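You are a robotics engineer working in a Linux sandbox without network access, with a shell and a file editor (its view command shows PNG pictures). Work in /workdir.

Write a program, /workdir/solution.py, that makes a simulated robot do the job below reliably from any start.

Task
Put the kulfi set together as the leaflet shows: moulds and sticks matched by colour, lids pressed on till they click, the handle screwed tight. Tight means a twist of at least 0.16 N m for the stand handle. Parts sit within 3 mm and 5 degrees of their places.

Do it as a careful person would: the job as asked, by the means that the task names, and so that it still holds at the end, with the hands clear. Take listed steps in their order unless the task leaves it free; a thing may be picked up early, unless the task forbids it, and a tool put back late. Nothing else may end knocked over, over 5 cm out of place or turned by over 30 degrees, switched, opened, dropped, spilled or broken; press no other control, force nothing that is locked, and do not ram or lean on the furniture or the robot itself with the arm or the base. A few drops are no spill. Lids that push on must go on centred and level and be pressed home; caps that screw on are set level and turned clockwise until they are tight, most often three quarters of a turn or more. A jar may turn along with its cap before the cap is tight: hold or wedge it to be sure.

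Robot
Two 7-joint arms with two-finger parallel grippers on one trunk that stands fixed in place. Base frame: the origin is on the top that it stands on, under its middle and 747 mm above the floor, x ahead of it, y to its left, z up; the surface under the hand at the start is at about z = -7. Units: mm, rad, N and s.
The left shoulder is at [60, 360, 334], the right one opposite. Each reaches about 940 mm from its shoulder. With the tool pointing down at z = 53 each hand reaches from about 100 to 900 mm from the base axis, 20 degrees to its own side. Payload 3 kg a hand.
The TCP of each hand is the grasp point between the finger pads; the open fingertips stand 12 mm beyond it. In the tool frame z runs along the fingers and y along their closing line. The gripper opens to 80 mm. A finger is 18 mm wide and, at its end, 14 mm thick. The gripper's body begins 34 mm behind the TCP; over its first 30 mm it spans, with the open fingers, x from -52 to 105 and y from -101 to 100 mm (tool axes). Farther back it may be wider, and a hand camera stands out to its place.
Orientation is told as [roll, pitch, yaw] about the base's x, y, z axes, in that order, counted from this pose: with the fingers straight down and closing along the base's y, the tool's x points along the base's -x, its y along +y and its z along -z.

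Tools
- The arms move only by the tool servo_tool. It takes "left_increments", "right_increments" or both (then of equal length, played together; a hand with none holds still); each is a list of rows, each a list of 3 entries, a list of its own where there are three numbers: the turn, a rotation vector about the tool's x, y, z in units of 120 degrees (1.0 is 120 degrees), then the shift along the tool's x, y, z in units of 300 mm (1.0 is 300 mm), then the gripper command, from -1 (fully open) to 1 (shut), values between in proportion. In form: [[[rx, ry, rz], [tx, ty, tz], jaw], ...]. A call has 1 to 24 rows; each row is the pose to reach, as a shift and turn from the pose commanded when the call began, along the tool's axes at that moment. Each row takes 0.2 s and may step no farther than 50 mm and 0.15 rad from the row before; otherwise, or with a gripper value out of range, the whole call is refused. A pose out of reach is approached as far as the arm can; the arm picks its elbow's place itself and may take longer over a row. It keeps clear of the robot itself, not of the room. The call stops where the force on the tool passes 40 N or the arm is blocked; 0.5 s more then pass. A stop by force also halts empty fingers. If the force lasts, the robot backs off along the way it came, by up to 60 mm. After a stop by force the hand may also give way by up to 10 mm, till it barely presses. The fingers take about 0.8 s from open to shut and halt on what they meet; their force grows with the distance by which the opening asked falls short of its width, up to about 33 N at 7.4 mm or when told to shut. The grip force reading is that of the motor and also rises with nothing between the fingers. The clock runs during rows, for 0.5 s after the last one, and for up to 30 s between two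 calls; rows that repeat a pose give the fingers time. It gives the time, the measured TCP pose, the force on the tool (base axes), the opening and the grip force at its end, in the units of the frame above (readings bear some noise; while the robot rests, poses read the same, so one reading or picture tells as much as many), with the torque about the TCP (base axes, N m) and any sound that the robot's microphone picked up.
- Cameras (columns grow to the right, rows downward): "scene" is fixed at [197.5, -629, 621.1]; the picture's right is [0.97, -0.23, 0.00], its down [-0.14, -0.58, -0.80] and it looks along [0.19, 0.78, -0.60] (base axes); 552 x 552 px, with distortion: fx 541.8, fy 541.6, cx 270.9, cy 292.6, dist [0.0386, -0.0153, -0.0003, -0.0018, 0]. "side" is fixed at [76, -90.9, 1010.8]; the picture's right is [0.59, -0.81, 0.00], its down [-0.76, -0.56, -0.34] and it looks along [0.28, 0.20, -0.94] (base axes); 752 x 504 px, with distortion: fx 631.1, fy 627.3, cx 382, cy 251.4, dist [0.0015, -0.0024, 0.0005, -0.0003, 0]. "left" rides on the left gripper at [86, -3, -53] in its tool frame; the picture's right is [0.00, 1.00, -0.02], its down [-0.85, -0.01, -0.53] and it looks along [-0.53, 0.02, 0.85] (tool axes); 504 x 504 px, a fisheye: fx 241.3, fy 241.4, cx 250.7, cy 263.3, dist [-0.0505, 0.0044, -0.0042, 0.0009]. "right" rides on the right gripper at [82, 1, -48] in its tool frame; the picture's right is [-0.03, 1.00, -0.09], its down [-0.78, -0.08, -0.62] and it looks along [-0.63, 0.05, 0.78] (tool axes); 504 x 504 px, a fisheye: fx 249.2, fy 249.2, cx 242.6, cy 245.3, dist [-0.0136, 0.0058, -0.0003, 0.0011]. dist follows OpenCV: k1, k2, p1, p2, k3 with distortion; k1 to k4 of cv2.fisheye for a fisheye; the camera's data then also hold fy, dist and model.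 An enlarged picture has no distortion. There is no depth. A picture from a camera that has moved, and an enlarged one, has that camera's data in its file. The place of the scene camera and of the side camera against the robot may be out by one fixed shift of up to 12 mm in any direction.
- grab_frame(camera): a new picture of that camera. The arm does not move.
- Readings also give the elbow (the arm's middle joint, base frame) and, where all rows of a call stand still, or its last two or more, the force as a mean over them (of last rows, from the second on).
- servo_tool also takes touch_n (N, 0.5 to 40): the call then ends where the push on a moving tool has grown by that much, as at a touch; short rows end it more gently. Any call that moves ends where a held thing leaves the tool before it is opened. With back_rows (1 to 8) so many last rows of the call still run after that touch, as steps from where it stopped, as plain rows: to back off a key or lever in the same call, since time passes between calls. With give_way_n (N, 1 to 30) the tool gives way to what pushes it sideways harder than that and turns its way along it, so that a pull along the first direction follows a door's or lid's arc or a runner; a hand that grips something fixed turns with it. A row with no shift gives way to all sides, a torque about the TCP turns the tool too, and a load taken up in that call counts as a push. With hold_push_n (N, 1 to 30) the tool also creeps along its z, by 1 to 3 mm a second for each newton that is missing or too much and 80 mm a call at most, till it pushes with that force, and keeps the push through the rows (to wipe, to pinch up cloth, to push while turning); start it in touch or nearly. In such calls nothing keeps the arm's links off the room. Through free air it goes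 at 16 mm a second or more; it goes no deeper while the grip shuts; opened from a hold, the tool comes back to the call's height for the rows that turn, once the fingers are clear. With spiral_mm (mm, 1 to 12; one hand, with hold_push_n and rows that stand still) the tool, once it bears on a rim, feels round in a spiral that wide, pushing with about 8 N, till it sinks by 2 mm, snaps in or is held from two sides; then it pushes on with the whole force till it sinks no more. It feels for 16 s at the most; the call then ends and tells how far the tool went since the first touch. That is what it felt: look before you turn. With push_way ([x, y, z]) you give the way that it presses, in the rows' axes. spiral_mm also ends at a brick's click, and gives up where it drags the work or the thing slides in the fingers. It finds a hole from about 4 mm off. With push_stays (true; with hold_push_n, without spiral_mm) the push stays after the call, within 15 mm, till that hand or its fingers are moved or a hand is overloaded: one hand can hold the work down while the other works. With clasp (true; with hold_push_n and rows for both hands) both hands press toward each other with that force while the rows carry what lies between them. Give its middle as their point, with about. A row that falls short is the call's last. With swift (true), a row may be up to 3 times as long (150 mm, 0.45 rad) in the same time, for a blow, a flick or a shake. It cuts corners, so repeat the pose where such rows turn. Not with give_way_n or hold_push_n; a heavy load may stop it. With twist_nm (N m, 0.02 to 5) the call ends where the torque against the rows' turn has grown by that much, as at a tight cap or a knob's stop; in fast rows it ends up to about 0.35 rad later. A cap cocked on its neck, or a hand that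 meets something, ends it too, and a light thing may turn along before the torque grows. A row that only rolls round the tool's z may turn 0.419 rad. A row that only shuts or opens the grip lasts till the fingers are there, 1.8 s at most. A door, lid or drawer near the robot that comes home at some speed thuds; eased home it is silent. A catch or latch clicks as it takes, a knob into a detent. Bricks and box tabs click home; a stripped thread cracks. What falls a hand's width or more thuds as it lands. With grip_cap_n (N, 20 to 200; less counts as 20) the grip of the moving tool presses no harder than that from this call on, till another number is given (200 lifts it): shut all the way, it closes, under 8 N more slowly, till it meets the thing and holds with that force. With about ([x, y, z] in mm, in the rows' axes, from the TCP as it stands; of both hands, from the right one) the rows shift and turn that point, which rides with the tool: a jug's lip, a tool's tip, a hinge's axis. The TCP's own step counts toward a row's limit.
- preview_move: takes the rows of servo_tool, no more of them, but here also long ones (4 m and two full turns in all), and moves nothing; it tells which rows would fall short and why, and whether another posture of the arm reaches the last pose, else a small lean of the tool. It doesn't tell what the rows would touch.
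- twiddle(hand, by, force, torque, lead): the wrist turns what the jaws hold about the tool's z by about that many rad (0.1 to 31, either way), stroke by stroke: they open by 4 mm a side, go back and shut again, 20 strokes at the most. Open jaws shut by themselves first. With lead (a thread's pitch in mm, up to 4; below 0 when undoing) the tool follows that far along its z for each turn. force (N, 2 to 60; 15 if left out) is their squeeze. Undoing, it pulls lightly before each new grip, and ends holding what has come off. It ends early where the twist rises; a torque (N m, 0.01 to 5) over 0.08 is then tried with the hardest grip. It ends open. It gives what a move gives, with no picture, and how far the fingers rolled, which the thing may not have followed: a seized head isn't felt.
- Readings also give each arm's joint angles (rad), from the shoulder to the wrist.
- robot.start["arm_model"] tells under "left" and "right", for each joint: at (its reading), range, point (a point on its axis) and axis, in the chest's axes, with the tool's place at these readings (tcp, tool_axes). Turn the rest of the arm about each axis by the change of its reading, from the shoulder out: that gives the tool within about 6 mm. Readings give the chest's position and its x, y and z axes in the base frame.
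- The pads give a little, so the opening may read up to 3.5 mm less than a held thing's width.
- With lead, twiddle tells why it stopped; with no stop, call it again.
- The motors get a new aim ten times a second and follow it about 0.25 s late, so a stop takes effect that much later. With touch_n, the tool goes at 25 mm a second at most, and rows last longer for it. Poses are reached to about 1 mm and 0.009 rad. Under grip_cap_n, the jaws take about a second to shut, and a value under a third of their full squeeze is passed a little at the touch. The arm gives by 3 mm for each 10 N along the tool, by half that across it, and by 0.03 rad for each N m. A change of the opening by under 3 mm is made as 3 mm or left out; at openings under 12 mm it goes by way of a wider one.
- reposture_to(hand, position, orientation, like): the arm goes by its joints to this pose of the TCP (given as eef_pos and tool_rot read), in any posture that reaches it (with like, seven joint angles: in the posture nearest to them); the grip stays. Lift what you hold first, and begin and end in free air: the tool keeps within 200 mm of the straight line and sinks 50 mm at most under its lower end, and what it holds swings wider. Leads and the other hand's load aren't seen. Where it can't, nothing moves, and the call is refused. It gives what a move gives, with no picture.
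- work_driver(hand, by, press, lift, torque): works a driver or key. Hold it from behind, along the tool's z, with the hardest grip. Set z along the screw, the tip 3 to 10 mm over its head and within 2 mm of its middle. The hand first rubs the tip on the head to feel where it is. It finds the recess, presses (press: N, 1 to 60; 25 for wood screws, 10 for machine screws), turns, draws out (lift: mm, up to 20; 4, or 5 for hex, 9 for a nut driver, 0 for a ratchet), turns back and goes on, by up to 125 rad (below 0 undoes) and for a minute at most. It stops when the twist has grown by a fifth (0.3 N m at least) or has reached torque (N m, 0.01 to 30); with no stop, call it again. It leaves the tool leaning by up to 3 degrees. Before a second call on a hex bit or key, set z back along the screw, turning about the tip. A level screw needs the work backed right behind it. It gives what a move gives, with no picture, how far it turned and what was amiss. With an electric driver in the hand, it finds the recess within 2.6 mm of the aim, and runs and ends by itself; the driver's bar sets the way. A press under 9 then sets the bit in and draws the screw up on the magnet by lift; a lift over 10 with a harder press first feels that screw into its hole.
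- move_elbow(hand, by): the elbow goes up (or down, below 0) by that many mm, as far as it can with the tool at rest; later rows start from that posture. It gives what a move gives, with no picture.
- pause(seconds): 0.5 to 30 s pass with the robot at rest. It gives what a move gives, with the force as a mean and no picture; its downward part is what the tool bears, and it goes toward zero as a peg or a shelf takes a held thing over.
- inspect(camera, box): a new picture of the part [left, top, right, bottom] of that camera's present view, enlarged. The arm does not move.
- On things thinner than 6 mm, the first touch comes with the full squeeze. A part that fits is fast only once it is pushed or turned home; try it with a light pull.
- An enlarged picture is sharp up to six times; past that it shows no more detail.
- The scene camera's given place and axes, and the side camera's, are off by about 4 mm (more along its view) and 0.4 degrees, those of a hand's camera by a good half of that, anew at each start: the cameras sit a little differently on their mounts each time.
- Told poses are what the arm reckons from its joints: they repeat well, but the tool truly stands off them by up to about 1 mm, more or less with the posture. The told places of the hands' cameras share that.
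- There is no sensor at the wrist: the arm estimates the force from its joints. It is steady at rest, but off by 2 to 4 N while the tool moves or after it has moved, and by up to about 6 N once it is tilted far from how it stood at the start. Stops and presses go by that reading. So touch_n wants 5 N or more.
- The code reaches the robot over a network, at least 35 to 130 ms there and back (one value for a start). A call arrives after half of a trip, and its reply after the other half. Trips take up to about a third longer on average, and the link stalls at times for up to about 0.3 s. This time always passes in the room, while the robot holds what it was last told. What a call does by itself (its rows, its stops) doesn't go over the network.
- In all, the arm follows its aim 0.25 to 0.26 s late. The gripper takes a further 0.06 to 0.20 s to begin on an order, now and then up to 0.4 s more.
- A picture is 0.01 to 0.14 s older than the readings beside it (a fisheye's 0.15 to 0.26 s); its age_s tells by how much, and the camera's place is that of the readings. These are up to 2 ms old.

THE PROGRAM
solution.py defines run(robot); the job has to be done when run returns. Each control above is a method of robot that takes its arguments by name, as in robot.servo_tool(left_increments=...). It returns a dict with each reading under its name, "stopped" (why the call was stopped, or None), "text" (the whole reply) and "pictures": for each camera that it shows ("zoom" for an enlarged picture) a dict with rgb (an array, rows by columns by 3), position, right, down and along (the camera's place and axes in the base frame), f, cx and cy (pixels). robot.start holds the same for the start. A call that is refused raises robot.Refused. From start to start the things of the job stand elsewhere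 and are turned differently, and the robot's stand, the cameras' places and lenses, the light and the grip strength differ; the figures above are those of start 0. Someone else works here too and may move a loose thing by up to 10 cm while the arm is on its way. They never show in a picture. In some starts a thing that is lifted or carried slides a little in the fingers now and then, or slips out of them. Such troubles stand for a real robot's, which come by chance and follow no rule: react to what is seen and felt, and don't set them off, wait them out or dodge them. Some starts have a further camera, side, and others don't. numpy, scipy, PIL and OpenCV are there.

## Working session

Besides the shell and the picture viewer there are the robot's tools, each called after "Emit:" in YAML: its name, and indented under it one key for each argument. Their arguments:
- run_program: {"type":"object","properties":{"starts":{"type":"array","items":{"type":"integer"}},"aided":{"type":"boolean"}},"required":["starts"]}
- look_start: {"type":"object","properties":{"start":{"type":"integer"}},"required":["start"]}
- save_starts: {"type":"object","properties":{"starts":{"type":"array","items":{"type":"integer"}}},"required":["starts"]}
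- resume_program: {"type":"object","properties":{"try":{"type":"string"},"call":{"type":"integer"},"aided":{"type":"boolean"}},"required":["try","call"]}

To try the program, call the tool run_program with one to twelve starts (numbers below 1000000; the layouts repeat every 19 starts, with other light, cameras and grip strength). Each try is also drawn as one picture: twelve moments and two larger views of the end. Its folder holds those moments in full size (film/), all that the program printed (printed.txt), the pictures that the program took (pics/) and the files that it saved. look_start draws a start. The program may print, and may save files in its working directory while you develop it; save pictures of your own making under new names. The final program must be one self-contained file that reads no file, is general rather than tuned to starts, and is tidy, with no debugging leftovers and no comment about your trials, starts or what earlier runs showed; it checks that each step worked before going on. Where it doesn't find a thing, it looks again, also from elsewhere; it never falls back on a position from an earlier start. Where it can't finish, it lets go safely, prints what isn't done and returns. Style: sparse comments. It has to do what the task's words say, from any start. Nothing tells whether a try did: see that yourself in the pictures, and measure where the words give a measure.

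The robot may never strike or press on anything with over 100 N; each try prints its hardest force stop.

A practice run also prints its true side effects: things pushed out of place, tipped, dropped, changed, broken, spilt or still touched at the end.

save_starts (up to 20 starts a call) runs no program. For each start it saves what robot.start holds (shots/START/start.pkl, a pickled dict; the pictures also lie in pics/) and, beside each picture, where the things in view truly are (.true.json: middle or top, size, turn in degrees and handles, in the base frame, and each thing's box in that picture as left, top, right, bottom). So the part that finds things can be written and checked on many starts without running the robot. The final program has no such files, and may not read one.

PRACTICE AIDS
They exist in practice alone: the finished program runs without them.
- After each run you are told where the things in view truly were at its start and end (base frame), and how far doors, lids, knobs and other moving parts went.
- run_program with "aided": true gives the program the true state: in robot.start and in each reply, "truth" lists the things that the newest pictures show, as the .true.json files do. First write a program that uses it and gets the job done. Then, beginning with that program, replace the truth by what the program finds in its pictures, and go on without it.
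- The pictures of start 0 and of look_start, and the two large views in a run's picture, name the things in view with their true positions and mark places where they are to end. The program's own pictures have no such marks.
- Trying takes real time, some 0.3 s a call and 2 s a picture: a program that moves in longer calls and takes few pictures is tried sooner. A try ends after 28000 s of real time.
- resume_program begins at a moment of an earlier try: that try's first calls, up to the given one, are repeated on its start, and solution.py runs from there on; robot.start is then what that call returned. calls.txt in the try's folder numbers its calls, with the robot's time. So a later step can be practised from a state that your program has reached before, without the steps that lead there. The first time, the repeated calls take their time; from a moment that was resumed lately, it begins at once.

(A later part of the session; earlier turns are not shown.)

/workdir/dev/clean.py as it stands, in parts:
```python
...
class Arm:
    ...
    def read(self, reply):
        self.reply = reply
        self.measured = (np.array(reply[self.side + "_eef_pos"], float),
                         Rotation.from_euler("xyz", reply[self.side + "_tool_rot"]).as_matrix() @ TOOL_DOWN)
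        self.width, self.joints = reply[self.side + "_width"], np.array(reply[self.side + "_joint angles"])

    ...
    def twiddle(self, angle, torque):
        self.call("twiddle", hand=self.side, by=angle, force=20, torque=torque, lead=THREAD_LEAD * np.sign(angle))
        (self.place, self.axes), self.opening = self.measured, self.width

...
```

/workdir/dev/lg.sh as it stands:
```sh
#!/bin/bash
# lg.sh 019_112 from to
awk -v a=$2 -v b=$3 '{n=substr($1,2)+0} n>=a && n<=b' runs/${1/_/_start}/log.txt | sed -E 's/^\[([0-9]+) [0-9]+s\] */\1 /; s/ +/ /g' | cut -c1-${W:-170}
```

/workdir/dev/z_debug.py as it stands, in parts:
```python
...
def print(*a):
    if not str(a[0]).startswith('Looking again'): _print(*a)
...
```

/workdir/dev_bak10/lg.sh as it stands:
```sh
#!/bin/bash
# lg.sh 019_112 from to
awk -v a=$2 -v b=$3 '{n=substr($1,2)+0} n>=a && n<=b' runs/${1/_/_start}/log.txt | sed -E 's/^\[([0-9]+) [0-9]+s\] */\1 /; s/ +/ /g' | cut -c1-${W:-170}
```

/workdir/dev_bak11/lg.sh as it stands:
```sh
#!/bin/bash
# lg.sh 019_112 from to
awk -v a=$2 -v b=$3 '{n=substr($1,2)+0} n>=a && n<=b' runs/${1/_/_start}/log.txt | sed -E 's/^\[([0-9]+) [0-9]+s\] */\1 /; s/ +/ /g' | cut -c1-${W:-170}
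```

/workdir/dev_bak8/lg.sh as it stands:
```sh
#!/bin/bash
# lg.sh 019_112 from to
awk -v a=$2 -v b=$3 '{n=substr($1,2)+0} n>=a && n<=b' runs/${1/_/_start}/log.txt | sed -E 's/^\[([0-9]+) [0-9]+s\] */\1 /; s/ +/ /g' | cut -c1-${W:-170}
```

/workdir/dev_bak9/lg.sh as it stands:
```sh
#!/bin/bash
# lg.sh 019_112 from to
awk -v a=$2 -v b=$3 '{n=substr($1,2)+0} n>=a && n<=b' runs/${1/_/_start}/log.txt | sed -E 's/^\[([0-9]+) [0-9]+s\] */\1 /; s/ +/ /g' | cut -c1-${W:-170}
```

```bash
cd /workdir && dev/lg.sh 045_184 120 280 | cut -c1-330; echo; dev/lg.sh 045_185 235 316 | cut -c1-400 | grep -v refined
```

```text
130 refined yellow mould 6 0.92(0.89)[303. 390. 40.]t1 0.50(0.53)[304. 373. 48.]t3 0.41(0.40)[298. 413. 44.]t8
130 refined yellow mould 6 0.93(0.91)[303. 390. 40.]t1 0.91(0.80)[303. 389. 40.]t1 0.72(0.81)[306. 413. 39.]t30
130 refined green stick 6 0.67(0.78)[ 477. -194. 57.]t1
130 refined green stick 6 0.68(0.79)[ 477. -194. 57.]t1 0.55(0.56)[364. 216. 22.]t66 0.49(0.53)[359. 208. 22.]t63
130 SURVEY 6 views 19 of 19 cpu15 stand [313.1 196.1 -6.7] | bh409,465 pm214,388 pm283,563 ym312,465 gm232,471 gm217,571 wl238,-195 wl250,13 wl270,-88 wl354,4 wl378,-79 w
130 PLAN blue handle [408.6 464.6 -2.7] az1.00 left lean0 w36.6 cost4.0/0.0 cpu1
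137 fit locate blue handle q0.78 d[ 2.5 2. -1.1] tilt0.1/0.1 err[ 0.2 0.6 -1.2] tt0
137 fit locate blue handle q0.78 d[ 0. 0. -0.1] tilt0.0/0.1 err[ 0.2 0.6 -1.3] tt0
140 fit locate blue handle q0.73 d[-0.1 0. -0.2] tilt0.0/0.1 err[ 0.1 0.6 -1.4] tt0
140 fit locate blue handle q0.74 d[ 0. -0. -0.] tilt0.0/0.1 err[ 0.1 0.6 -1.4] tt0
142 feel 8 free left over [ 0.5 -0. 0.4] F [ 0.3 -0.6 0.5]
143 width 36.1 q [-0.05, 0.07, -0.23, 2.83, 0.06, 0.24, -0.07]
151 fit locate_held blue handle q0.65 d[0.1 0. 0.3] tilt0.3/0.1 err[ 0.6 -0. -0.7] tt0
151 STAGE blue handle [298. -29.9 -4.7] q [0.65, 0.07, 0.37, 2.54, -0.05, 0.53, 0.01]
155 fit locate_held blue handle q0.67 d[-0.1 -0. 0. ] tilt0.1/0.0 err[ 0.3 -0.1 -1.4] tt0
157 feel 6 touch left over [ 0.1 -0.3 9.2] F [-0.6 -1.9 2.3]
160 PLAN blue handle [298.2 -30.1 -3.5] az1.00 right lean0 w36.6 cost0.0/0.0 cpu0
172 fit locate blue handle q0.67 d[-1.1 1.2 -0.7] tilt0.1/0.1 err[ 0.1 0.1 -1.6] tt0
172 fit locate blue handle q0.66 d[ 0. 0. -0.] tilt0.0/0.1 err[ 0.1 0.1 -1.6] tt0
175 fit locate blue handle q0.65 d[0.1 0.2 0.3] tilt0.0/0.1 err[ 0.2 0.3 -1.3] tt0
175 fit locate blue handle q0.65 d[-0. -0. 0.] tilt0.0/0.1 err[ 0.2 0.3 -1.3] tt0
177 feel 8 free left over [-0.4 -0.1 0. ] F [-0.2 -0.7 0. ]
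178 width 36.1 q [1.07, 0.14, -0.11, 2.7, 0.07, 0.29, -0.02]
185 fit locate_held blue handle q0.65 d[-0.3 -0.4 0.1] tilt0.3/0.2 err[-0.3 0.1 -1.6] tt0
185 fit locate_stand stand q0.99 d[0.4 0.6 0. ] yaw-0.1 err[ 0.5 -0.3] tt0
185 SEAT blue handle None q [1.17, 0.36, -0.03, 1.97, 0.02, 0.82, -0.05]
188 fit locate_held blue handle q0.66 d[-0.1 -0.1 0.1] tilt0.1/0.3 err[-0.4 0. -1.5] tt0
189 fit locate_stand stand q1.00 d[-0.2 0.5 0. ] yaw0.0 err[0.3 0.2] tt0
191 feel 6 touch left over [-0.8 -0.1 12.8] F [-3.6 -3.7 -0.2]
192 !! twiddle the arm has no room for the strokes ['fingers rolled: 2.286']
193 !! servo_tool ["right hand out of reach, approached as far as the arm can: row 1 (row 1: the arm would meet the robot's body; short by 5.0 mm and 0.0 rad)", [-0.295, 
194 TROUBLE the right arm fell short
199 !! reposture_to [[-0.295, -0.4, -0.517, 2.522, -0.234, 0.983, -0.651], [0.264, -0.387, 0.005, 2.51, 0.0, 1.019, 0.269], [343.0, 670.3, 300.3], [460.1, -249.9, 319.5]]
234 refined blue handle 6
234 refined blue handle 6 0.90(0.70)[335. 179. 127.]t0 0.90(0.70)[335. 179. 127.]t0 0.46(0.65)[337. 165. 97.]t8
234 refined yellow mould 6 0.89(0.85)[311. 465. 41.]t1 0.88(0.83)[303. 390. 40.]t1 0.76(0.48)[315. 475. 45.]t13
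234 refined yellow mould 6 0.90(0.87)[311. 465. 41.]t1 0.89(0.84)[303. 390. 40.]t1 0.82(0.87)[312. 470. 40.]t9
234 refined green stick 6 0.67(0.76)[ 477. -194. 57.]t2
234 refined green stick 6 0.67(0.78)[ 477. -194. 57.]t2 0.46(0.61)[388. 204. 29.]t52 0.44(0.59)[427. 187. 36.]t50
234 SURVEY 6 views 19 of 19 cpu25 stand [335.3 178.1 -6.7] | pm214,388 pm283,563 gm232,470 gm216,571 wl238,-195 wl250,13 wl270,-88 wl355,4 wl379,-79 wl386,-171 ps452,40 p
257 refined blue handle 3 0.87(0.70)[335. 179. 128.]t0 0.67(0.85)[339. 173. 202.]t169 0.55(0.72)[335. 179. 113.]t2
257 BOOK blue handle loose [-0.1 1.4 5.5] tilt0.2 err[-0.7 0.4 -0.7] tt0
257 PLAN blue handle [335.2 179.6 77.6] az1.00 right lean0 w36.6 cost0.0/0.0 cpu0
264 fit locate blue handle q0.65 d[-0. 0.3 -0.5] tilt0.2/0.1 err[-0.7 0.7 -1.3] tt0
264 fit locate blue handle q0.64 d[ 0. 0. -0.1] tilt0.0/0.1 err[-0.7 0.8 -1.3] tt0
267 fit locate blue handle q0.66 d[-0.1 0.3 -0.1] tilt0.1/0.1 err[-0.8 1. -1.4] tt0
267 fit locate blue handle q0.66 d[ 0. 0. -0.] tilt0.0/0.1 err[-0.8 1. -1.5] tt0
269 feel 8 free left over [-0. -0.3 0.4] F [-1.2 -1.2 1.7]
270 width 36.1 q [0.73, 0.41, 0.38, 2.0, -0.22, 0.77, 0.18]
271 feel 6 touch left over [ 0.3 -0.4 12.2] F [-1. -1. 2.4]
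272 !! twiddle ['fingers rolled: 12.008']
273 !! twiddle ['fingers rolled: 12.008']
274 !! twiddle the twist at the wrist rose to the torque asked for ['fingers rolled: 1.536']
277 fit locate_stand stand q0.99 d[ 0.6 0.8 -0. ] yaw-0.0 err[-0.1 -0. ] tt0
278 fit locate blue handle q0.67 d[-0.8 0.2 0.6] tilt0.4/0.4 err[-0.9 0.2 -0.7] tt0
278 fit locate blue handle q0.66 d[-0. -0.1 0.1] tilt0.0/0.4 err[-1. 0.1 -0.6] tt0
278 BOOK blue handle home [-0.6 0.5 0.6] tilt0.4 err[-0.9 0.2 -0.7] tt0
278 PLAN pink mould [282.8 563. -2.7] az1.00 left lean12 w46.9 cost0.5/0.2 cpu3

235 fit locate pink mould q0.95 d[-0.3 -0. -0.5] tilt0.0/0.0 err[-0.4 0.3 -0.7] tt0
235 fit locate pink mould q0.95 d[ 0. -0. -0.] tilt0.0/0.0 err[-0.4 0.3 -0.7] tt0
235 BOOK pink mould home [-0.3 -0. -0.4] tilt0.0 err[-0.4 0.3 -0.7] tt0
235 PLAN pink mould [266.8 351.9 1.7] az1.00 right lean36 w41.2 cost2.6/1.7 cpu2
248 fit locate pink mould q0.99 d[ 1.5 1.4 -1.6] tilt0.2/0.2 err[ 1.3 0.4 -1.1] tt0
248 fit locate pink mould q0.99 d[ 0. 0. -0.] tilt0.0/0.2 err[ 1.3 0.4 -1.1] tt0
252 fit locate pink mould q1.00 d[-0.1 -0. -0.4] tilt0.0/0.2 err[ 1.2 0.3 -1.5] tt0
252 fit locate pink mould q1.00 d[ 0. -0. -0.] tilt0.0/0.2 err[ 1.2 0.3 -1.5] tt0
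254 feel 8 free left over [-0.5 0. 0.2] F [ 3.2 -0.6 -1.1]
255 width 38.4 q [0.91, 1.01, 0.36, 1.31, 0.4, 0.94, 1.26]
259 !! servo_tool ['right hand out of reach, approached as far as the arm can: row 1 (row 1: the arm would meet the other arm; short by 6.0 mm and 0.105 rad)', [-0.12, -0
260 TROUBLE the right arm fell short
294 SURVEY 6 views 15 of 15 cpu13 stand [303.9 163.3 -2.3] | ym265,428 gm396,509 gm302,519 wl265,-37 wl274,-217 wl278,-128 wl335,-28 wl347,-155 wl366,-87 ps429,26 ps445,-
304 fit locate_held pink mould q0.74 d[ 0.2 0.1 -0.3] tilt0.4/0.6 err[ 0.2 -0. -1.5] tt1
304 fit locate_held pink mould q0.75 d[0.6 0. 0.8] tilt0.4/0.6 err[ 0.7 -0.1 -0.3] tt1
304 fit locate_stand stand q0.98 d[1.3 1.1 0. ] yaw-0.2 err[2.2 0.4] tt0
304 SEAT pink mould 3 q [0.89, 0.11, 0.5, 2.21, -0.81, 1.06, -1.0]
308 fit locate_held pink mould q0.71 d[-0.4 0. -1. ] tilt0.1/0.3 err[ 0.8 -0.2 -1.3] tt0
308 fit locate_held pink mould q0.72 d[ 0. -0. 0.1] tilt0.1/0.3 err[ 1.2 -0.2 -0.2] tt0
309 fit locate_stand stand q0.97 d[-0.7 -0.5 0. ] yaw0.3 err[ 1.5 -0. ] tt0
311 feel 6 touch left over [0.4 0.6 6.8] F [-1.2 0.6 -1.3]
315 fit locate_stand stand q0.95 d[-0.1 0.5 0. ] yaw-0.1 err[1.4 0.5] tt0
316 fit locate pink mould q0.99 d[ 0.2 -0.7 -0.8] tilt0.0/0.0 err[ 1.2 0.5 -1.1] tt0
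316 fit locate pink mould q1.00 d[ 0. 0. -0.] tilt0.0/0.0 err[ 1.2 0.5 -1.1] tt0
316 BOOK pink mould home [ 0.2 -0.7 -0.9] tilt0.0 err[ 1.2 0.5 -1.1] tt0
316 PLAN green mould [396.4 508.9 1.7] az1.00 left lean24 w41.2 cost3.4/0.4 cpu1
```

```bash
cd /workdir && grep -n "^\[19[2-9] " runs/045_start184/log.txt | cut -c1-700; sed -n 188,201p runs/045_start184/calls.txt | cut -c1-420; echo; grep -n "^\[259 " runs/045_start185/log.txt | cut -c1-700; sed -n 787,1013p solution.py
```

```text
32:[192 297s]   !! twiddle the arm has no room for the strokes ['fingers rolled: 2.286']
33:[193 298s]   !! servo_tool  ["right hand out of reach, approached as far as the arm can: row 1 (row 1: the arm would meet the robot's body; short by 5.0 mm and 0.0 rad)", [-0.295, -0.4, -0.517, 2.522, -0.234, 0.983, -0.651], [2.218, 0.962, -1.269, 1.901, 1.042, 1.145, 2.077], [343.0, 670.3, 300.3], [313.5, 197.0, 165.9]]
34:[194 299s] TROUBLE the right arm fell short
35:[199 315s]   !! reposture_to  [[-0.295, -0.4, -0.517, 2.522, -0.234, 0.983, -0.651], [0.264, -0.387, 0.005, 2.51, 0.0, 1.019, 0.269], [343.0, 670.3, 300.3], [460.1, -249.9, 319.5]]
188 259.3 s inspect
189 259.5 s inspect
190 260.4 s servo_tool
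191 263.0 s servo_tool
192 297.1 s twiddle
193 298.5 s servo_tool
194 299.2 s servo_tool
195 300.0 s servo_tool
196 305.0 s servo_tool
197 309.3 s servo_tool
198 310.1 s servo_tool
199 315.0 s reposture_to
200 315.7 s servo_tool
201 320.3 s servo_tool

74:[259 492s]   !! servo_tool  ['right hand out of reach, approached as far as the arm can: row 1 (row 1: the arm would meet the other arm; short by 6.0 mm and 0.105 rad)', [-0.12, -0.407, -0.548, 2.522, -0.246, 0.986, -0.487], [0.904, 0.433, 0.454, 1.724, -0.274, 1.14, 0.162], [384.6, 626.4, 300.2], [242.0, 248.8, 247.9]]
class Chain:
    """An arm's joints. It tells which poses the arm reaches with its elbow up."""

    def __init__(self, model, chest):
        self.home = np.array(model["at"])
        self.low, self.high = np.array(model["range"]).T
        self.points, self.lines = np.array(model["point"]) + chest, unit(np.array(model["axis"]))
        self.tcp, self.tool = np.array(model["tcp"]) + chest, np.array(model["tool_axes"]).T
        self.shoulder = self.points[0]
        self.neutral = np.array([0, 0.1, 0, 2.2, 0, 0.9, (self.low[6] + self.high[6]) / 2])

    def forward(self, joints):
        """Tool places and axes, and the joints' points and lines, for rows of joint angles."""
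        rotation, shift = np.tile(np.eye(3), (len(joints), 1, 1)), np.zeros((len(joints), 3))
        points, lines = [], []
        for point, line, angles in zip(self.points, self.lines, (joints - self.home).T):
            points.append(rotation @ point + shift)
            lines.append(rotation @ line)
            rotation = rotation @ turn(np.outer(angles, line))
            shift = points[-1] - rotation @ point
        return rotation @ self.tcp + shift, rotation @ self.tool, np.stack(points, 1), np.stack(lines, 1)

    def inverse(self, places, axes):
        """Joint angles for the poses, and the ease of each: below 0 is out of reach, 1 is far from all limits."""
        centring = np.array([0, 0, 40, 0, 10, 0])
        aim = places - 200 * axes[:, :, 2] - self.shoulder
        joints = np.tile(self.neutral, (len(places), 1))
        joints[:, 0] = self.lines[0, 2] * np.arctan2(aim[:, 1], aim[:, 0])
        for _ in range(14):
            place, tool, points, lines = self.forward(joints)
            miss = np.c_[places - place, 200 * (axes - tool)[:, :, 2]]
            slopes = np.dstack([np.cross(lines, place[:, None] - points),
                                200 * np.cross(lines, tool[:, None, :, 2])])[:, :6]
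            pull = slopes @ miss[..., None] - (centring * joints[:, :6])[..., None]
            step = np.linalg.solve(slopes @ slopes.swapaxes(1, 2) + np.diag(centring + 5), pull)[..., 0]
            joints[:, :6] += step / np.maximum(np.abs(step).max(1, keepdims=True) / 0.4, 1)
        rest = tool.swapaxes(1, 2) @ axes
        joints[:, 6] += np.arctan2(rest[:, 1, 0], rest[:, 0, 0]) * np.sign(self.lines[6] @ self.tool[:, 2])
        wrist = np.linalg.norm(points[:, 5] - self.shoulder, axis=1)
        spare = np.minimum(joints - self.low, self.high - joints)
        ease = np.min([(wrist - 224) / 40, (680 - wrist) / 50, (joints[:, 5] + 0.2) / 0.3, (joints[:, 1] + 0.95) / 0.2,
                       (0.7 - np.abs(joints[:, 2])) / 0.3, (1.4 - np.abs(joints[:, 4])) / 0.5,
                       (spare[:, [0, 1, 6]].min(1) - 0.3) / 0.4], axis=0)
        return joints, np.where(np.linalg.norm(miss, axis=1) < 1, np.minimum(ease, 1), -1)

    def wrist_points(self, joints):
        """The middles of balls that hold the wrist's housings and the forearm's end."""
        _, _, points, lines = self.forward(joints)
        offsets = self.lines[0, 2] * np.array([[0, 0], [0, 70], [-80, 65], [-170, 20]])
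        return points[:, 5:6] + offsets @ lines[:, 4:6]


def picture_pose(picture):
    axes = np.c_[picture["right"], picture["down"], picture["along"]]
    return np.array(picture["position"], float), turn(rotvec(axes))


class Arm:
    """One arm with its gripper and camera. `place` and `axes` follow the pose that is commanded."""

    def __init__(self, robot, side):
        self.robot, self.side = robot, side
        self.chain = Chain(robot.start["arm_model"][side], np.array(robot.start["chest position"]))
        self.outward = np.sign(self.chain.shoulder[1])
        self.read(robot.start)
        self.place, self.axes = self.measured
        self.opening = 80.0
        self.held = self.as_taken = self.grip = self.other = None
        self.rest_place = self.chain.shoulder + 480 * X
        self.clicked = False
        self.lens = robot.start["pictures"][side]
        position, axes = picture_pose(self.lens)
        self.eye, self.eye_axes = self.axes.T @ (position - self.place), self.axes.T @ axes
        self.eye_error, self.greys = np.zeros(6), []

    def read(self, reply):
        self.reply = reply
        self.measured = (np.array(reply[self.side + "_eef_pos"], float),
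                         Rotation.from_euler("xyz", reply[self.side + "_tool_rot"]).as_matrix() @ TOOL_DOWN)
        self.width, self.joints = reply[self.side + "_width"], np.array(reply[self.side + "_joint angles"])

    def call(self, control, **arguments):
        try:
            self.read(getattr(self.robot, control)(**arguments))
        except self.robot.Refused as refusal:
            raise Refusal(f"{control} was refused: {refusal}") from refusal
        self.clicked |= "snap" in self.reply["text"]
        if self.held and self.width < self.grip.width / 2:
            lost, self.held = self.held, None
            self.place, self.axes = self.measured
            raise Trouble(f"the {lost} slipped out of the fingers")

    @lru_cache(maxsize=None)
    def surface(self, opening):
        """Points on the fingers and on the rest of the hand, in the tool frame."""
        boxes = hand_boxes(opening)
        fingers = [box_points(low, high, 6) for low, high in boxes[:8]]
        rest = [box_points(low, high, 11) for low, high in boxes[8:]]
        housing = self.eye - 12 * self.eye_axes[:, 2]
        rest.append(housing + box_points(np.full(3, -14.0), np.full(3, 14.0), 7) @ self.eye_axes.T)
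        rest += [box_points(point - 7, point + 7, 14) for point in np.linspace([30, 0, -92], housing, 7)]
        rest += [circle(-UP * back, UP, 50, 20)[0] for back in range(130, 261, 26)]
        return np.vstack(fingers), np.vstack(rest)

    def reach(self, places, axes):
        """Joint angles and ease for the poses, with the other arm at its rest place."""
        joints, ease = self.chain.inverse(places, axes)
        other = np.linspace(self.other.chain.shoulder, self.other.rest_place, 3)
        for point, least in ((-207 * UP, [190, 190, 275]), (self.eye, [155, 120, 165]),
                             (100 * Y - 80 * UP, [140, 110, 160]), (-100 * Y - 80 * UP, [140, 110, 160])):
            away = np.linalg.norm(((places + axes @ point)[:, None] - other)[..., :2], axis=2)
            ease = np.minimum(ease, (away - least).min(1) / 30)
        return joints, ease

    def carried(self, pose=None, as_taken=False):
        """The held part in the base frame."""
        (place, axes), part = pose or (self.place, self.axes), self.as_taken if as_taken else self.held
        return part.at(place + axes @ part.foot, axes @ part.axis)

    def attach(self, part, pose):
        place, axes = pose
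        part = part.at(axes.T @ (part.foot - place), axes.T @ part.axis)
        self.held, self.as_taken = part, self.as_taken if self.held else part

    def bulk(self, axes):
        """Points on the open hand and on what it holds, which may swing round till it hangs down."""
        if not self.held:
            return np.vstack(self.surface(80))
        hull = self.held.hull()
        return np.vstack([*self.surface(80), hull, -np.linalg.norm(hull, axis=1).max() * axes[2]])

    def send(self, poses, **options):
        """Plays one call's rows. Tells whether it was stopped."""
        rows = [[(rotvec(self.axes.T @ axes) / np.radians(120)).tolist(),
                 (self.axes.T @ (place - self.place) / 300).tolist(), 1 - float(self.opening) / 40]
                for place, axes in poses]
        self.call("servo_tool", **{self.side + "_increments": rows}, **options)
        stopped = bool(self.reply["stopped"])
        self.place, self.axes = self.measured if stopped else poses[-1]
        return stopped

    def line(self, place, axes, step=40.0):
        spin = rotvec(axes @ self.axes.T)
        count = int(1.5 * max(np.linalg.norm(place - self.place) / step, np.linalg.norm(spin) / 0.14)) + 1
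        return [(self.place + share * (place - self.place), turn(share * spin) @ self.axes) for share in eased(count)]

    def follow(self, poses):
        """Moves through free air and checks that the hand arrives. A small lag is made up for."""
        path, lags = [(self.place, self.axes)] + poses, 0
        while poses:
            sent, poses = poses[:22], poses[22:]
            stopped = self.send(sent)
            shift, spin = self.measured[0] - self.place, rotvec(self.measured[1] @ self.axes.T)
            lag = max(np.linalg.norm(shift), 130 * np.linalg.norm(spin))
            self.place, self.axes = self.place + 0.4 * shift, turn(0.3 * spin) @ self.axes
            if stopped or lag > 8:
                self.place, self.axes = self.measured
                poses, lags = self.line(*sent[-1], 15) + poses, lags + 1
            if stopped or lag > 35 or lags > 2:
                self.back_away(path)
                raise Trouble(f"the {self.side} arm {'was stopped on its way' if stopped else 'fell short'}")

    def back_away(self, path):
        gaps = [np.linalg.norm(place - self.place) + 100 * np.linalg.norm(axes - self.axes) for place, axes in path]
        back = max([row for row in range(np.argmin(gaps)) if gaps[row] > 60], default=0)
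        self.send(self.line(*path[back])[:22])

    def move(self, place, axes=None, step=40.0):
        self.follow(self.line(place, self.axes if axes is None else axes, step))

    def feel(self, place, force=8.0, gentle=0.0):
        """Goes straight to `place`, slowly over the last `gentle` mm. Tells whether a touch ended the move.

        The force is only an estimate, so an earlier touch has to be felt twice.
        """
        for _ in range(2):
            start, axes = self.place, self.axes
            length, way = np.linalg.norm(place - start), unit(place - start)
            quick = max(length - gentle, 0)
            marks = np.r_[np.linspace(0, quick, int(np.ceil(quick / 45)) + 1)[1:],
                          np.linspace(quick, length, min(int((length - quick) / 1.3), 15) + 2)[1:]]
            if not self.send([(start + mark * way, axes) for mark in marks], touch_n=force):
                return False
            self.place, self.axes = start + way * (way @ (self.measured[0] - start)), axes
            if np.linalg.norm(place - self.place) < gentle + 1:
                break
        return True

    def sink(self, place):
        """Goes down to a place in free air, if it is above it. Tells whether the way was clear."""
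        if self.place[2] > place[2] + 1:
            self.feel(place)
        return self.place[2] < place[2] + 9

    def twist(self):
        """How far the first and third joints have crept round against each other."""
        return min(abs(self.joints[2]), abs(self.joints[2] - self.joints[0]) / 2)

    def untwist(self):
        """Takes up the same pose with the elbow up."""
        joints = self.chain.inverse(self.place[None], self.axes[None])[0][0]
        self.call("reposture_to", hand=self.side, position=self.place.tolist(), like=joints.tolist(),
                  orientation=Rotation.from_matrix(self.axes @ TOOL_DOWN).as_euler("xyz").tolist())
        self.place, self.axes = self.measured

    def twiddle(self, angle, torque):
        self.call("twiddle", hand=self.side, by=angle, force=20, torque=torque, lead=THREAD_LEAD * np.sign(angle))
        (self.place, self.axes), self.opening = self.measured, self.width

    def set_jaws(self, opening):
        self.opening = opening
        self.send([(self.place, self.axes)] * 2)

    def view(self, picture):
        position, axes = picture_pose(picture)
        tool = axes @ self.eye_axes.T
        return View(picture, position + axes @ self.eye_error[:3], axes @ turn(self.eye_error[3:]),
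                    (position - tool @ self.eye, tool), self.width, np.median(self.greys, axis=0))

    def settle(self):
        self.call("pause", seconds=0.6)

    def look(self):
        """The camera's whole view, once the arm is still."""
        self.settle()
        self.lens = self.robot.grab_frame(camera=self.side)["pictures"][self.side]
        self.greys.append(unit(np.median(self.lens["rgb"][GRIPPER_IN_PICTURE].reshape(-1, 3), axis=0) + 1))
```

```bash
cd /workdir && sed -n 1315,1382p solution.py; sed -n 1412,1420p solution.py; ls runs/045_start184 runs/045_start184/film; sed -n 28,31p runs/045_start184/log.txt | cut -c1-200
```

```text
class Bench:
    """What is known of the table, and the ways to get about on it and to look at it."""

    def __init__(self, robot):
        self.arms = left, right = Arm(robot, "left"), Arm(robot, "right")
        left.other, right.other = right, left
        self.parked = set()
        self.stand = self.background = None
        self.middle, self.far = np.array([300.0, 0.0, 0.0]), 445.0
        self.loose, self.unsure, self.mistakes, self.sockets, self.views = [], [], [], [], []
        self.ledges = np.zeros(Relief.SHAPE, bool)
        self.secured, self.failures = set(), []

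    def bodies(self):
        if not self.views:
            return [Body("unknown", None, 1, self.middle)]
        return self.stand.solids() + self.loose + self.sockets

    def relief(self, without=()):
        return Relief(self.middle, self.far, self.ledges, [body for body in self.bodies() if body not in without])

    def travel(self, arm, place, axes):
        """Takes the hand up and over everything, to the pose or to the lowest safe place above it."""
        relief = self.relief()
        points = arm.bulk(axes)
        ceiling = self.middle[2] + relief.CEILING
        place = place + UP * np.clip(relief.headroom(place + points @ axes.T), 0, ceiling - place[2])
        change = arm.chain.inverse(place[None], axes[None])[0][0] - arm.joints
        joints = arm.joints + np.outer(np.linspace(0, 1, 41), change)
        places, turns = arm.chain.forward(joints)[:2]
        safe = places[:, 2] + np.maximum(relief.headroom(places[:, None] + points @ turns.swapaxes(1, 2)),
                                         30 - relief.wrist_room(arm.chain.wrist_points(joints)))
        pace = max(np.linalg.norm(np.diff(places, axis=0), axis=1).max() / 36,
                   np.linalg.norm(rotvec(turns[1:] @ turns[:-1].swapaxes(1, 2)), axis=1).max() / 0.13)
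        first, last = np.clip([arm.place[2], place[2]], safe.max(), ceiling)
        shares = eased(int(1.5 * (40 * pace + abs(last - first) / 100)) + 2)
        joints = arm.joints + np.outer(shares, change)
        places, turns = arm.chain.forward(joints)[:2]
        front = np.maximum(places[:, 0] + (turns[:, 0] @ points.T).max(1),
                           arm.chain.wrist_points(joints)[..., 0].max(1) + relief.WRIST - 20)
        places[:, 0] -= np.maximum(front - max(relief.DEPTH, front[0], front[-1]), 0)
        places[:, 2] = first + shares * (last - first)
        self.parked.discard(arm)
        arm.follow(arm.line(np.r_[arm.place[:2], first], arm.axes, 30))
        arm.follow(list(zip(places, turns)))
        arm.move(place, axes, 30)

    def park(self, arm):
        if arm not in self.parked:
            self.travel(arm, arm.rest_place, TOOL_DOWN)
            self.parked.add(arm)

    def bring(self, arm, place, axes):
        self.park(arm.other)
        for ahead, aside in ((460, 250), (500, 130), (480, 10)):
            if arm.twist() > (0.7 if arm.held else 0.6):
                self.travel(arm, np.array([ahead, aside * arm.outward, 320.0]), TOOL_DOWN)
                with suppress(Refusal):
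                    arm.untwist()
        self.travel(arm, np.array(place, float), axes)

    def overview(self, arm):
        if not arm.held and arm.opening < 80:
            arm.set_jaws(80)
        view = arm.look()
        view.mask_hand([arm.carried(view.tool)] if arm.held else [])
        return view

    def mark_out(self):
        """Lays the work area and the arms' rest places round the stand."""
        self.middle, self.far = self.stand.foot, self.stand.foot[0] + 145
        for arm, least in zip(self.arms, (350, 470)):
            x, y, _ = arm.chain.shoulder
            aside = arm.outward * max(arm.outward * self.middle[1] + 470, least)
            arm.rest_place = np.array([x + np.sqrt(420 ** 2 - min((aside - y) ** 2, 1.2e5)), aside, 300])

    def vantage_poses(self, arm, point, count):
runs/045_start184:
calls.txt
film
film.png
log.txt
pics
printed.txt
rec.pkl
solution.py

runs/045_start184/film:
00_0s.png
01_39s.png
02_82s.png
03_138s.png
04_216s.png
05_332s.png
06_541s.png
07_743s.png
08_965s.png
09_1197s.png
10_1400s.png
11_1604s.png
[185 257s]  SEAT blue handle None q [1.17, 0.36, -0.03, 1.97, 0.02, 0.82, -0.05]
[188 259s]   fit locate_held blue handle q0.66 d[-0.1 -0.1  0.1] tilt0.1/0.3 err[-0.4  0.  -1.5] tt0
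[189 259s]   fit locate_stand stand q1.00 d[-0.2  0.5  0. ] yaw0.0 err[0.3 0.2] tt0
[191 263s]   feel 6 touch left over [-0.8 -0.1 12.8] F [-3.6 -3.7 -0.2]
```

```bash
cd /workdir; grep -l "no room for the strokes" runs/*/log.txt; grep -h "twiddle" runs/*/log.txt | sed -E 's/^\[[^]]*\]//; s/[0-9.]+//g' | sort | uniq -c
```

```text
runs/045_start184/log.txt
    164    !! twiddle  ['fingers rolled: ']
     24    !! twiddle None ['fingers rolled: ']
      1    !! twiddle the arm has no room for the strokes ['fingers rolled: ']
    114    !! twiddle the twist at the wrist rose to the torque asked for ['fingers rolled: ']
```

```bash
cd /workdir && for f in runs/*/log.txt; do python3 - $f <<'E'
import sys,re
L=open(sys.argv[1]).read().split('\n')
side=None
for i,l in enumerate(L):
    if 'PLAN' in l and 'handle' in l: side='left' if ' left ' in l else 'right'
    if 'SEAT blue handle' in l:
        q=eval(l.split(' q ')[1])
        if abs(q[0])>0.85: print(sys.argv[1][5:-8],side,q,[re.sub(r'.*rolled: ','',x)[:5] for x in L[i:i+12] if 'twiddle' in x])
E
done; grep -h "would meet the other arm" runs/0[2-4]*/log.txt | wc -l;  grep -c "would meet the other arm" runs/0[2-4]*/log.txt | grep -v ":0"
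```

```text
009_start0 right [0.9, 0.33, 0.26, 2.09, -0.13, 0.74, 0.06] ['12.00', '12.00', '3.037']
009_start6 right [0.93, -0.05, -0.08, 2.55, -0.0, 0.64, 0.06] ['12.00', '12.00', '3.752']
012_start0 right [0.93, 0.33, 0.22, 2.08, -0.1, 0.74, 0.04] ['12.00', '12.00', '3.037']
012_start12 right [1.0, 0.33, -0.02, 2.08, 0.01, 0.73, 0.06] ['12.00', '12.00', '2.007']
015_start13 right [0.95, 0.36, 0.21, 1.98, -0.1, 0.81, 0.03] ['12.00', '12.00', '3.037']
015_start16 right [1.16, 0.24, -0.13, 2.17, 0.04, 0.73, -0.05] []
017_start12 right [1.16, 0.34, -0.18, 2.08, 0.09, 0.73, 0.0] ['12.00', '12.00', '2.007']
017_start17 right [1.09, -0.33, -0.36, 2.89, -0.21, 0.58, -1.56] ['12.00', '8.814']
018_start100 left [0.91, -0.26, -0.23, 2.81, -0.1, 0.59, 0.12] ['12.00', '8.343']
018_start101 right [0.88, -0.05, -0.04, 2.55, -0.0, 0.64, 0.06] ['12.00', '12.00', '3.752']
019_start111 right [1.22, 0.24, -0.19, 2.18, 0.07, 0.72, -0.07] ['12.00', '12.00', '2.234']
019_start114 right [1.04, 0.31, 0.11, 2.09, -0.05, 0.74, -0.0] ['12.00', '12.00', '3.054']
019_start120 right [0.87, -0.05, -0.02, 2.55, 0.0, 0.64, 0.06] ['12.00', '12.00', '3.578']
020_start126 right [1.15, 0.34, -0.17, 2.07, 0.07, 0.73, -0.11] ['12.00', '12.00', '1.902']
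020_start127 right [1.16, 0.36, -0.01, 1.97, -0.0, 0.82, -0.03] ['12.00', '12.00', '3.019']
021_start124 right [1.11, 0.38, 0.04, 1.92, -0.01, 0.84, -0.03] ['12.00', '11.99', '0.017']
021_start133 right [1.18, 0.31, -0.03, 2.09, 0.01, 0.73, -0.04] ['12.00', '12.00', '3.037']
021_start134 right [1.1, 0.32, 0.1, 2.02, -0.04, 0.8, 0.04] ['12.00', '9.058']
021_start139 right [0.93, -0.05, -0.09, 2.55, -0.01, 0.64, 0.07] ['12.00', '12.00', '3.752']
024_start143 right [1.14, 0.38, 0.01, 1.92, -0.01, 0.84, -0.03] ['12.00', '12.00', '0.035']
024_start145 right [1.14, 0.34, -0.16, 2.07, 0.08, 0.74, -0.12] ['12.00', '12.00', '1.902']
024_start146 right [0.9, 0.36, 0.25, 1.97, -0.12, 0.82, 0.05] ['12.00', '12.00', '3.037']
026_start149 right [1.25, 0.25, -0.22, 2.17, 0.08, 0.73, -0.07] ['12.00', '12.00', '2.251']
026_start153 right [1.06, 0.33, 0.14, 2.01, -0.06, 0.8, 0.06] ['12.00', '9.058']
026_start158 right [0.9, -0.06, -0.05, 2.56, -0.0, 0.64, 0.06] ['12.00', '12.00', '3.735']
027_start164 right [1.05, 0.34, -0.07, 2.07, 0.03, 0.73, -0.08] ['12.00', '12.00', '1.902']
027_start165 right [1.12, 0.36, 0.02, 1.97, -0.01, 0.82, -0.04] ['12.00', '12.00', '3.037']
032_start1004 right [1.18, 0.24, -0.16, 2.18, 0.06, 0.73, -0.05] ['12.00', '12.00', '1.868']
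032_start1008 right [1.07, 0.33, 0.13, 2.02, -0.06, 0.8, 0.05] ['12.00', '9.058']
032_start171 right [1.0, 0.32, 0.16, 2.09, -0.07, 0.74, 0.02] ['12.00', '12.00', '3.037']
035_start177 right [0.9, -0.05, -0.05, 2.55, -0.0, 0.64, 0.07] ['12.00', '12.00', '3.578']
035_start183 right [1.11, 0.33, -0.13, 2.08, 0.06, 0.73, -0.1] ['12.00', '12.00', '1.902']
035_start187 right [1.18, 0.24, -0.16, 2.18, 0.06, 0.73, -0.06] ['12.00', '12.00', '1.868']
045_start184 right [1.17, 0.36, -0.03, 1.97, 0.02, 0.82, -0.05] ['2.286']
045_start190 right [1.2, 0.31, -0.05, 2.09, 0.02, 0.74, -0.04] ['12.00', '12.00', '3.037']
17
runs/020_start124/log.txt:5
runs/021_start134/log.txt:1
runs/021_start139/log.txt:1
runs/025_start124/log.txt:1
runs/027_start160/log.txt:2
runs/027_start162/log.txt:1
runs/027_start163/log.txt:1
runs/032_start1002/log.txt:3
runs/035_start179/log.txt:1
runs/045_start185/log.txt:1
```

```bash
cd /workdir && cat > solution.py <<'E'
def show(r): print(r['time'], r['right_joint angles'], r['right_eef_pos'], r['right_tool_rot'], r['right_elbow'], r['right_width'], r['right_contact_force'], r.get('stopped'), [l for l in r['text'].split('\n') if not l.startswith(('left_','right_','chest','time'))])
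def run(robot):
    show(robot.start)
    for by in (60, 200, 200):
        try: show(robot.move_elbow(hand='right', by=by))
        except robot.Refused as e: print('refused', e)
    show(robot.twiddle(hand='right', by=12, force=20, torque=0.28, lead=1.25))
    show(robot.move_elbow(hand='right', by=200))
E
```

```text
(no output)
```

Emit:
resume_program:
  try: "045_start184"
  call: 192

```text
start 184: the program ran to its end; ended at 319 s after 5 calls; force stops 0; side effects: kulfi handle is still touched; picture: runs/046_start184/film.png
truly, at the start (base frame, mm): kulfi stand middle [313.0, 197.0, 39.0], turned -79.0 degrees; yellow kulfi mould middle [312.0, 465.0, 42.0], turned 65.0 degrees; yellow kulfi stick middle [459.0, -6.0, 60.0], turned -84.0 degrees; green kulfi mould middle [232.0, 471.0, 42.0], turned 11.0 degrees; green kulfi stick middle [468.0, -99.0, 60.0], turned -84.0 degrees; pink kulfi mould middle [214.0, 390.0, 42.0], turned -171.0 degrees; pink kulfi stick middle [454.0, 41.0, 60.0], turned -84.0 degrees; yellow kulfi mould middle [303.0, 389.0, 42.0], turned -49.0 degrees; yellow kulfi stick middle [472.0, -146.0, 60.0], turned -84.0 degrees; green kulfi mould middle [217.0, 572.0, 42.0], turned -19.0 degrees; green kulfi stick middle [477.0, -192.0, 60.0], turned -84.0 degrees; pink kulfi mould middle [284.0, 564.0, 42.0], turned 116.0 degrees; pink kulfi stick middle [463.0, -52.0, 60.0], turned -84.0 degrees; stand handle middle [411.0, 466.0, 48.0], turned 132.0 degrees; mould lid middle [379.0, -76.0, 7.0], turned 51.0 degrees; mould lid middle [252.0, 16.0, 7.0], turned -73.0 degrees
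truly, at the end (base frame, mm): kulfi stand middle [313.0, 197.0, 39.0], turned -79.0 degrees; yellow kulfi mould middle [312.0, 465.0, 42.0], turned 65.0 degrees; yellow kulfi stick middle [459.0, -6.0, 60.0], turned -84.0 degrees; green kulfi mould middle [232.0, 471.0, 42.0], turned 11.0 degrees; green kulfi stick middle [468.0, -99.0, 60.0], turned -84.0 degrees; pink kulfi mould middle [214.0, 390.0, 42.0], turned -171.0 degrees; pink kulfi stick middle [454.0, 41.0, 60.0], turned -84.0 degrees; yellow kulfi mould middle [303.0, 389.0, 42.0], turned -49.0 degrees; yellow kulfi stick middle [472.0, -146.0, 60.0], turned -84.0 degrees; green kulfi mould middle [217.0, 572.0, 42.0], turned -19.0 degrees; green kulfi stick middle [477.0, -192.0, 60.0], turned -84.0 degrees; pink kulfi mould middle [284.0, 564.0, 42.0], turned 116.0 degrees; pink kulfi stick middle [463.0, -52.0, 60.0], turned -84.0 degrees; stand handle middle [313.0, 197.0, 129.0], turned -60.0 degrees; mould lid middle [379.0, -76.0, 7.0], turned 51.0 degrees; mould lid middle [252.0, 16.0, 7.0], turned -73.0 degrees
297.1 [2.218, 0.962, -1.269, 1.901, 1.042, 1.145, 2.077] [313.4, 197.0, 166.1] [-0.005, 0.002, -1.548] [-42.2, -95.1, 495.0] 36.1 [-1.9, -1.8, -0.2] the arm has no room for the strokes ['head pan, tilt: [0.346, 1.105]', 'fingers rolled: 2.286', 'strokes: 8', 'stopped: the arm has no room for the strokes']
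297.9 [2.218, 0.962, -1.269, 1.901, 1.042, 1.145, 2.077] [313.4, 197.0, 166.1] [-0.005, 0.002, -1.548] [-42.2, -95.1, 495.0] 36.1 [-1.8, -1.6, -0.2] None ['right hand out of reach, approached as far as the arm can: row 1', 'head pan, tilt: [0.346, 1.105]']
298.8 [2.218, 0.962, -1.269, 1.901, 1.042, 1.145, 2.077] [313.4, 197.0, 166.1] [-0.005, 0.002, -1.548] [-42.2, -95.1, 495.0] 36.1 [-1.8, -1.6, -0.2] None ['right hand out of reach, approached as far as the arm can: row 1', 'head pan, tilt: [0.346, 1.105]']
299.6 [2.218, 0.962, -1.269, 1.901, 1.042, 1.145, 2.077] [313.4, 197.0, 166.1] [-0.005, 0.002, -1.548] [-42.2, -95.1, 495.0] 36.1 [-1.8, -1.6, -0.2] None ['right hand out of reach, approached as far as the arm can: row 1', 'head pan, tilt: [0.346, 1.105]']
318.4 [2.218, 0.962, -1.269, 1.901, 1.042, 1.145, 2.077] [313.4, 196.9, 165.7] [-0.005, 0.002, -1.547] [-42.2, -95.1, 495.0] 36.1 [-2.0, -1.7, -0.1] the arm has no room for the strokes ['head pan, tilt: [0.346, 1.105]', 'fingers rolled: 0.0', 'strokes: 3', 'stopped: the arm has no room for the strokes']
319.2 [2.218, 0.962, -1.269, 1.901, 1.042, 1.145, 2.075] [313.4, 196.9, 165.7] [-0.005, 0.002, -1.547] [-42.2, -95.1, 495.0] 36.1 [-1.9, -1.6, -0.1] None ['right hand out of reach, approached as far as the arm can: row 1', 'head pan, tilt: [0.346, 1.105]']
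```

```bash
cd /workdir && cat > solution.py <<'E'
import numpy as np
def show(r): print(r['time'], r['right_joint angles'], r['right_eef_pos'], r['right_tool_rot'], r['right_elbow'], r['right_width'], r.get('stopped'), [l[:150] for l in r['text'].split('\n') if not l.startswith(('left_','right_','chest','time','head'))])
def run(robot):
    j=1-52/40
    show(robot.servo_tool(right_increments=[[[0,0,0],[0,0,0],j]]*2))
    for rows in ([[[0,0,0],[0,0,-45/300],j]], [[[0,0,-.7],[0,0,0],j]], [[[0,0,-.7],[0,0,-45/300],j]]):
        print(robot.preview_move(right_increments=rows)['text'][:400])
    show(robot.servo_tool(right_increments=[[[0,0,-.7*k/14],[0,0,0],j] for k in range(1,15)]))
    show(robot.move_elbow(hand='right', by=200))
    show(robot.servo_tool(right_increments=[[[0,0,0],[0,0,-k*9/300],j] for k in range(1,6)]))
E
```

```text
(no output)
```

Emit:
resume_program:
  try: "045_start184"
  call: 192

```text
start 184: the program ran to its end; ended at 305 s after 7 calls; force stops 0; side effects: none; picture: runs/047_start184/film.png
truly, at the start (base frame, mm): kulfi stand middle [313.0, 197.0, 39.0], turned -79.0 degrees; yellow kulfi mould middle [312.0, 465.0, 42.0], turned 65.0 degrees; yellow kulfi stick middle [459.0, -6.0, 60.0], turned -84.0 degrees; green kulfi mould middle [232.0, 471.0, 42.0], turned 11.0 degrees; green kulfi stick middle [468.0, -99.0, 60.0], turned -84.0 degrees; pink kulfi mould middle [214.0, 390.0, 42.0], turned -171.0 degrees; pink kulfi stick middle [454.0, 41.0, 60.0], turned -84.0 degrees; yellow kulfi mould middle [303.0, 389.0, 42.0], turned -49.0 degrees; yellow kulfi stick middle [472.0, -146.0, 60.0], turned -84.0 degrees; green kulfi mould middle [217.0, 572.0, 42.0], turned -19.0 degrees; green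 kulfi stick middle [477.0, -192.0, 60.0], turned -84.0 degrees; pink kulfi mould middle [284.0, 564.0, 42.0], turned 116.0 degrees; pink kulfi stick middle [463.0, -52.0, 60.0], turned -84.0 degrees; stand handle middle [411.0, 466.0, 48.0], turned 132.0 degrees; mould lid middle [379.0, -76.0, 7.0], turned 51.0 degrees; mould lid middle [252.0, 16.0, 7.0], turned -73.0 degrees
truly, at the end (base frame, mm): kulfi stand middle [313.0, 197.0, 39.0], turned -79.0 degrees; yellow kulfi mould middle [312.0, 465.0, 42.0], turned 65.0 degrees; yellow kulfi stick middle [459.0, -6.0, 60.0], turned -84.0 degrees; green kulfi mould middle [232.0, 471.0, 42.0], turned 11.0 degrees; green kulfi stick middle [468.0, -99.0, 60.0], turned -84.0 degrees; pink kulfi mould middle [214.0, 390.0, 42.0], turned -171.0 degrees; pink kulfi stick middle [454.0, 41.0, 60.0], turned -84.0 degrees; yellow kulfi mould middle [303.0, 389.0, 42.0], turned -49.0 degrees; yellow kulfi stick middle [472.0, -146.0, 60.0], turned -84.0 degrees; green kulfi mould middle [217.0, 572.0, 42.0], turned -19.0 degrees; green kulfi stick middle [477.0, -192.0, 60.0], turned -84.0 degrees; pink kulfi mould middle [284.0, 564.0, 42.0], turned 116.0 degrees; pink kulfi stick middle [463.0, -52.0, 60.0], turned -84.0 degrees; stand handle middle [313.0, 197.0, 129.0], turned -60.0 degrees; mould lid middle [379.0, -76.0, 7.0], turned 51.0 degrees; mould lid middle [252.0, 16.0, 7.0], turned -73.0 degrees
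298.4 [2.218, 0.962, -1.269, 1.901, 1.042, 1.145, 2.077] [313.4, 197.0, 166.0] [-0.005, 0.002, -1.548] [-42.2, -95.1, 495.0] 52.2 None ["right joints allow a turn about the tool's z of: [0.0, -6.283]"]
right hand would fall short: row 1 (row 1: the arm would meet the robot's body; short by 45.0 mm and 0.0 rad; another posture of the arm reaches the last pose)
every row is in reach
every row is in reach
301.9 [2.124, 0.773, -1.107, 1.922, 0.843, 1.005, 0.703] [313.9, 196.9, 166.2] [0.002, 0.007, -0.082] [-7.0, -111.2, 533.7] 52.2 None ["right joints allow a turn about the tool's z of: [1.222, -4.712]"]
303.6 [1.534, 0.433, -0.412, 1.974, 0.25, 0.78, 1.059] [313.2, 196.9, 166.2] [0.004, 0.005, -0.082] [100.0, -159.9, 589.1] 52.2 None ['right hand out of reach, approached as far as the arm can: row 1']
305.2 [1.545, 0.356, -0.429, 1.955, 0.202, 0.869, 1.091] [313.5, 197.0, 211.1] [0.003, 0.007, -0.082] [99.2, -180.1, 604.0] 52.2 None ["right joints allow a turn about the tool's z of: [1.396, -4.887]"]
```

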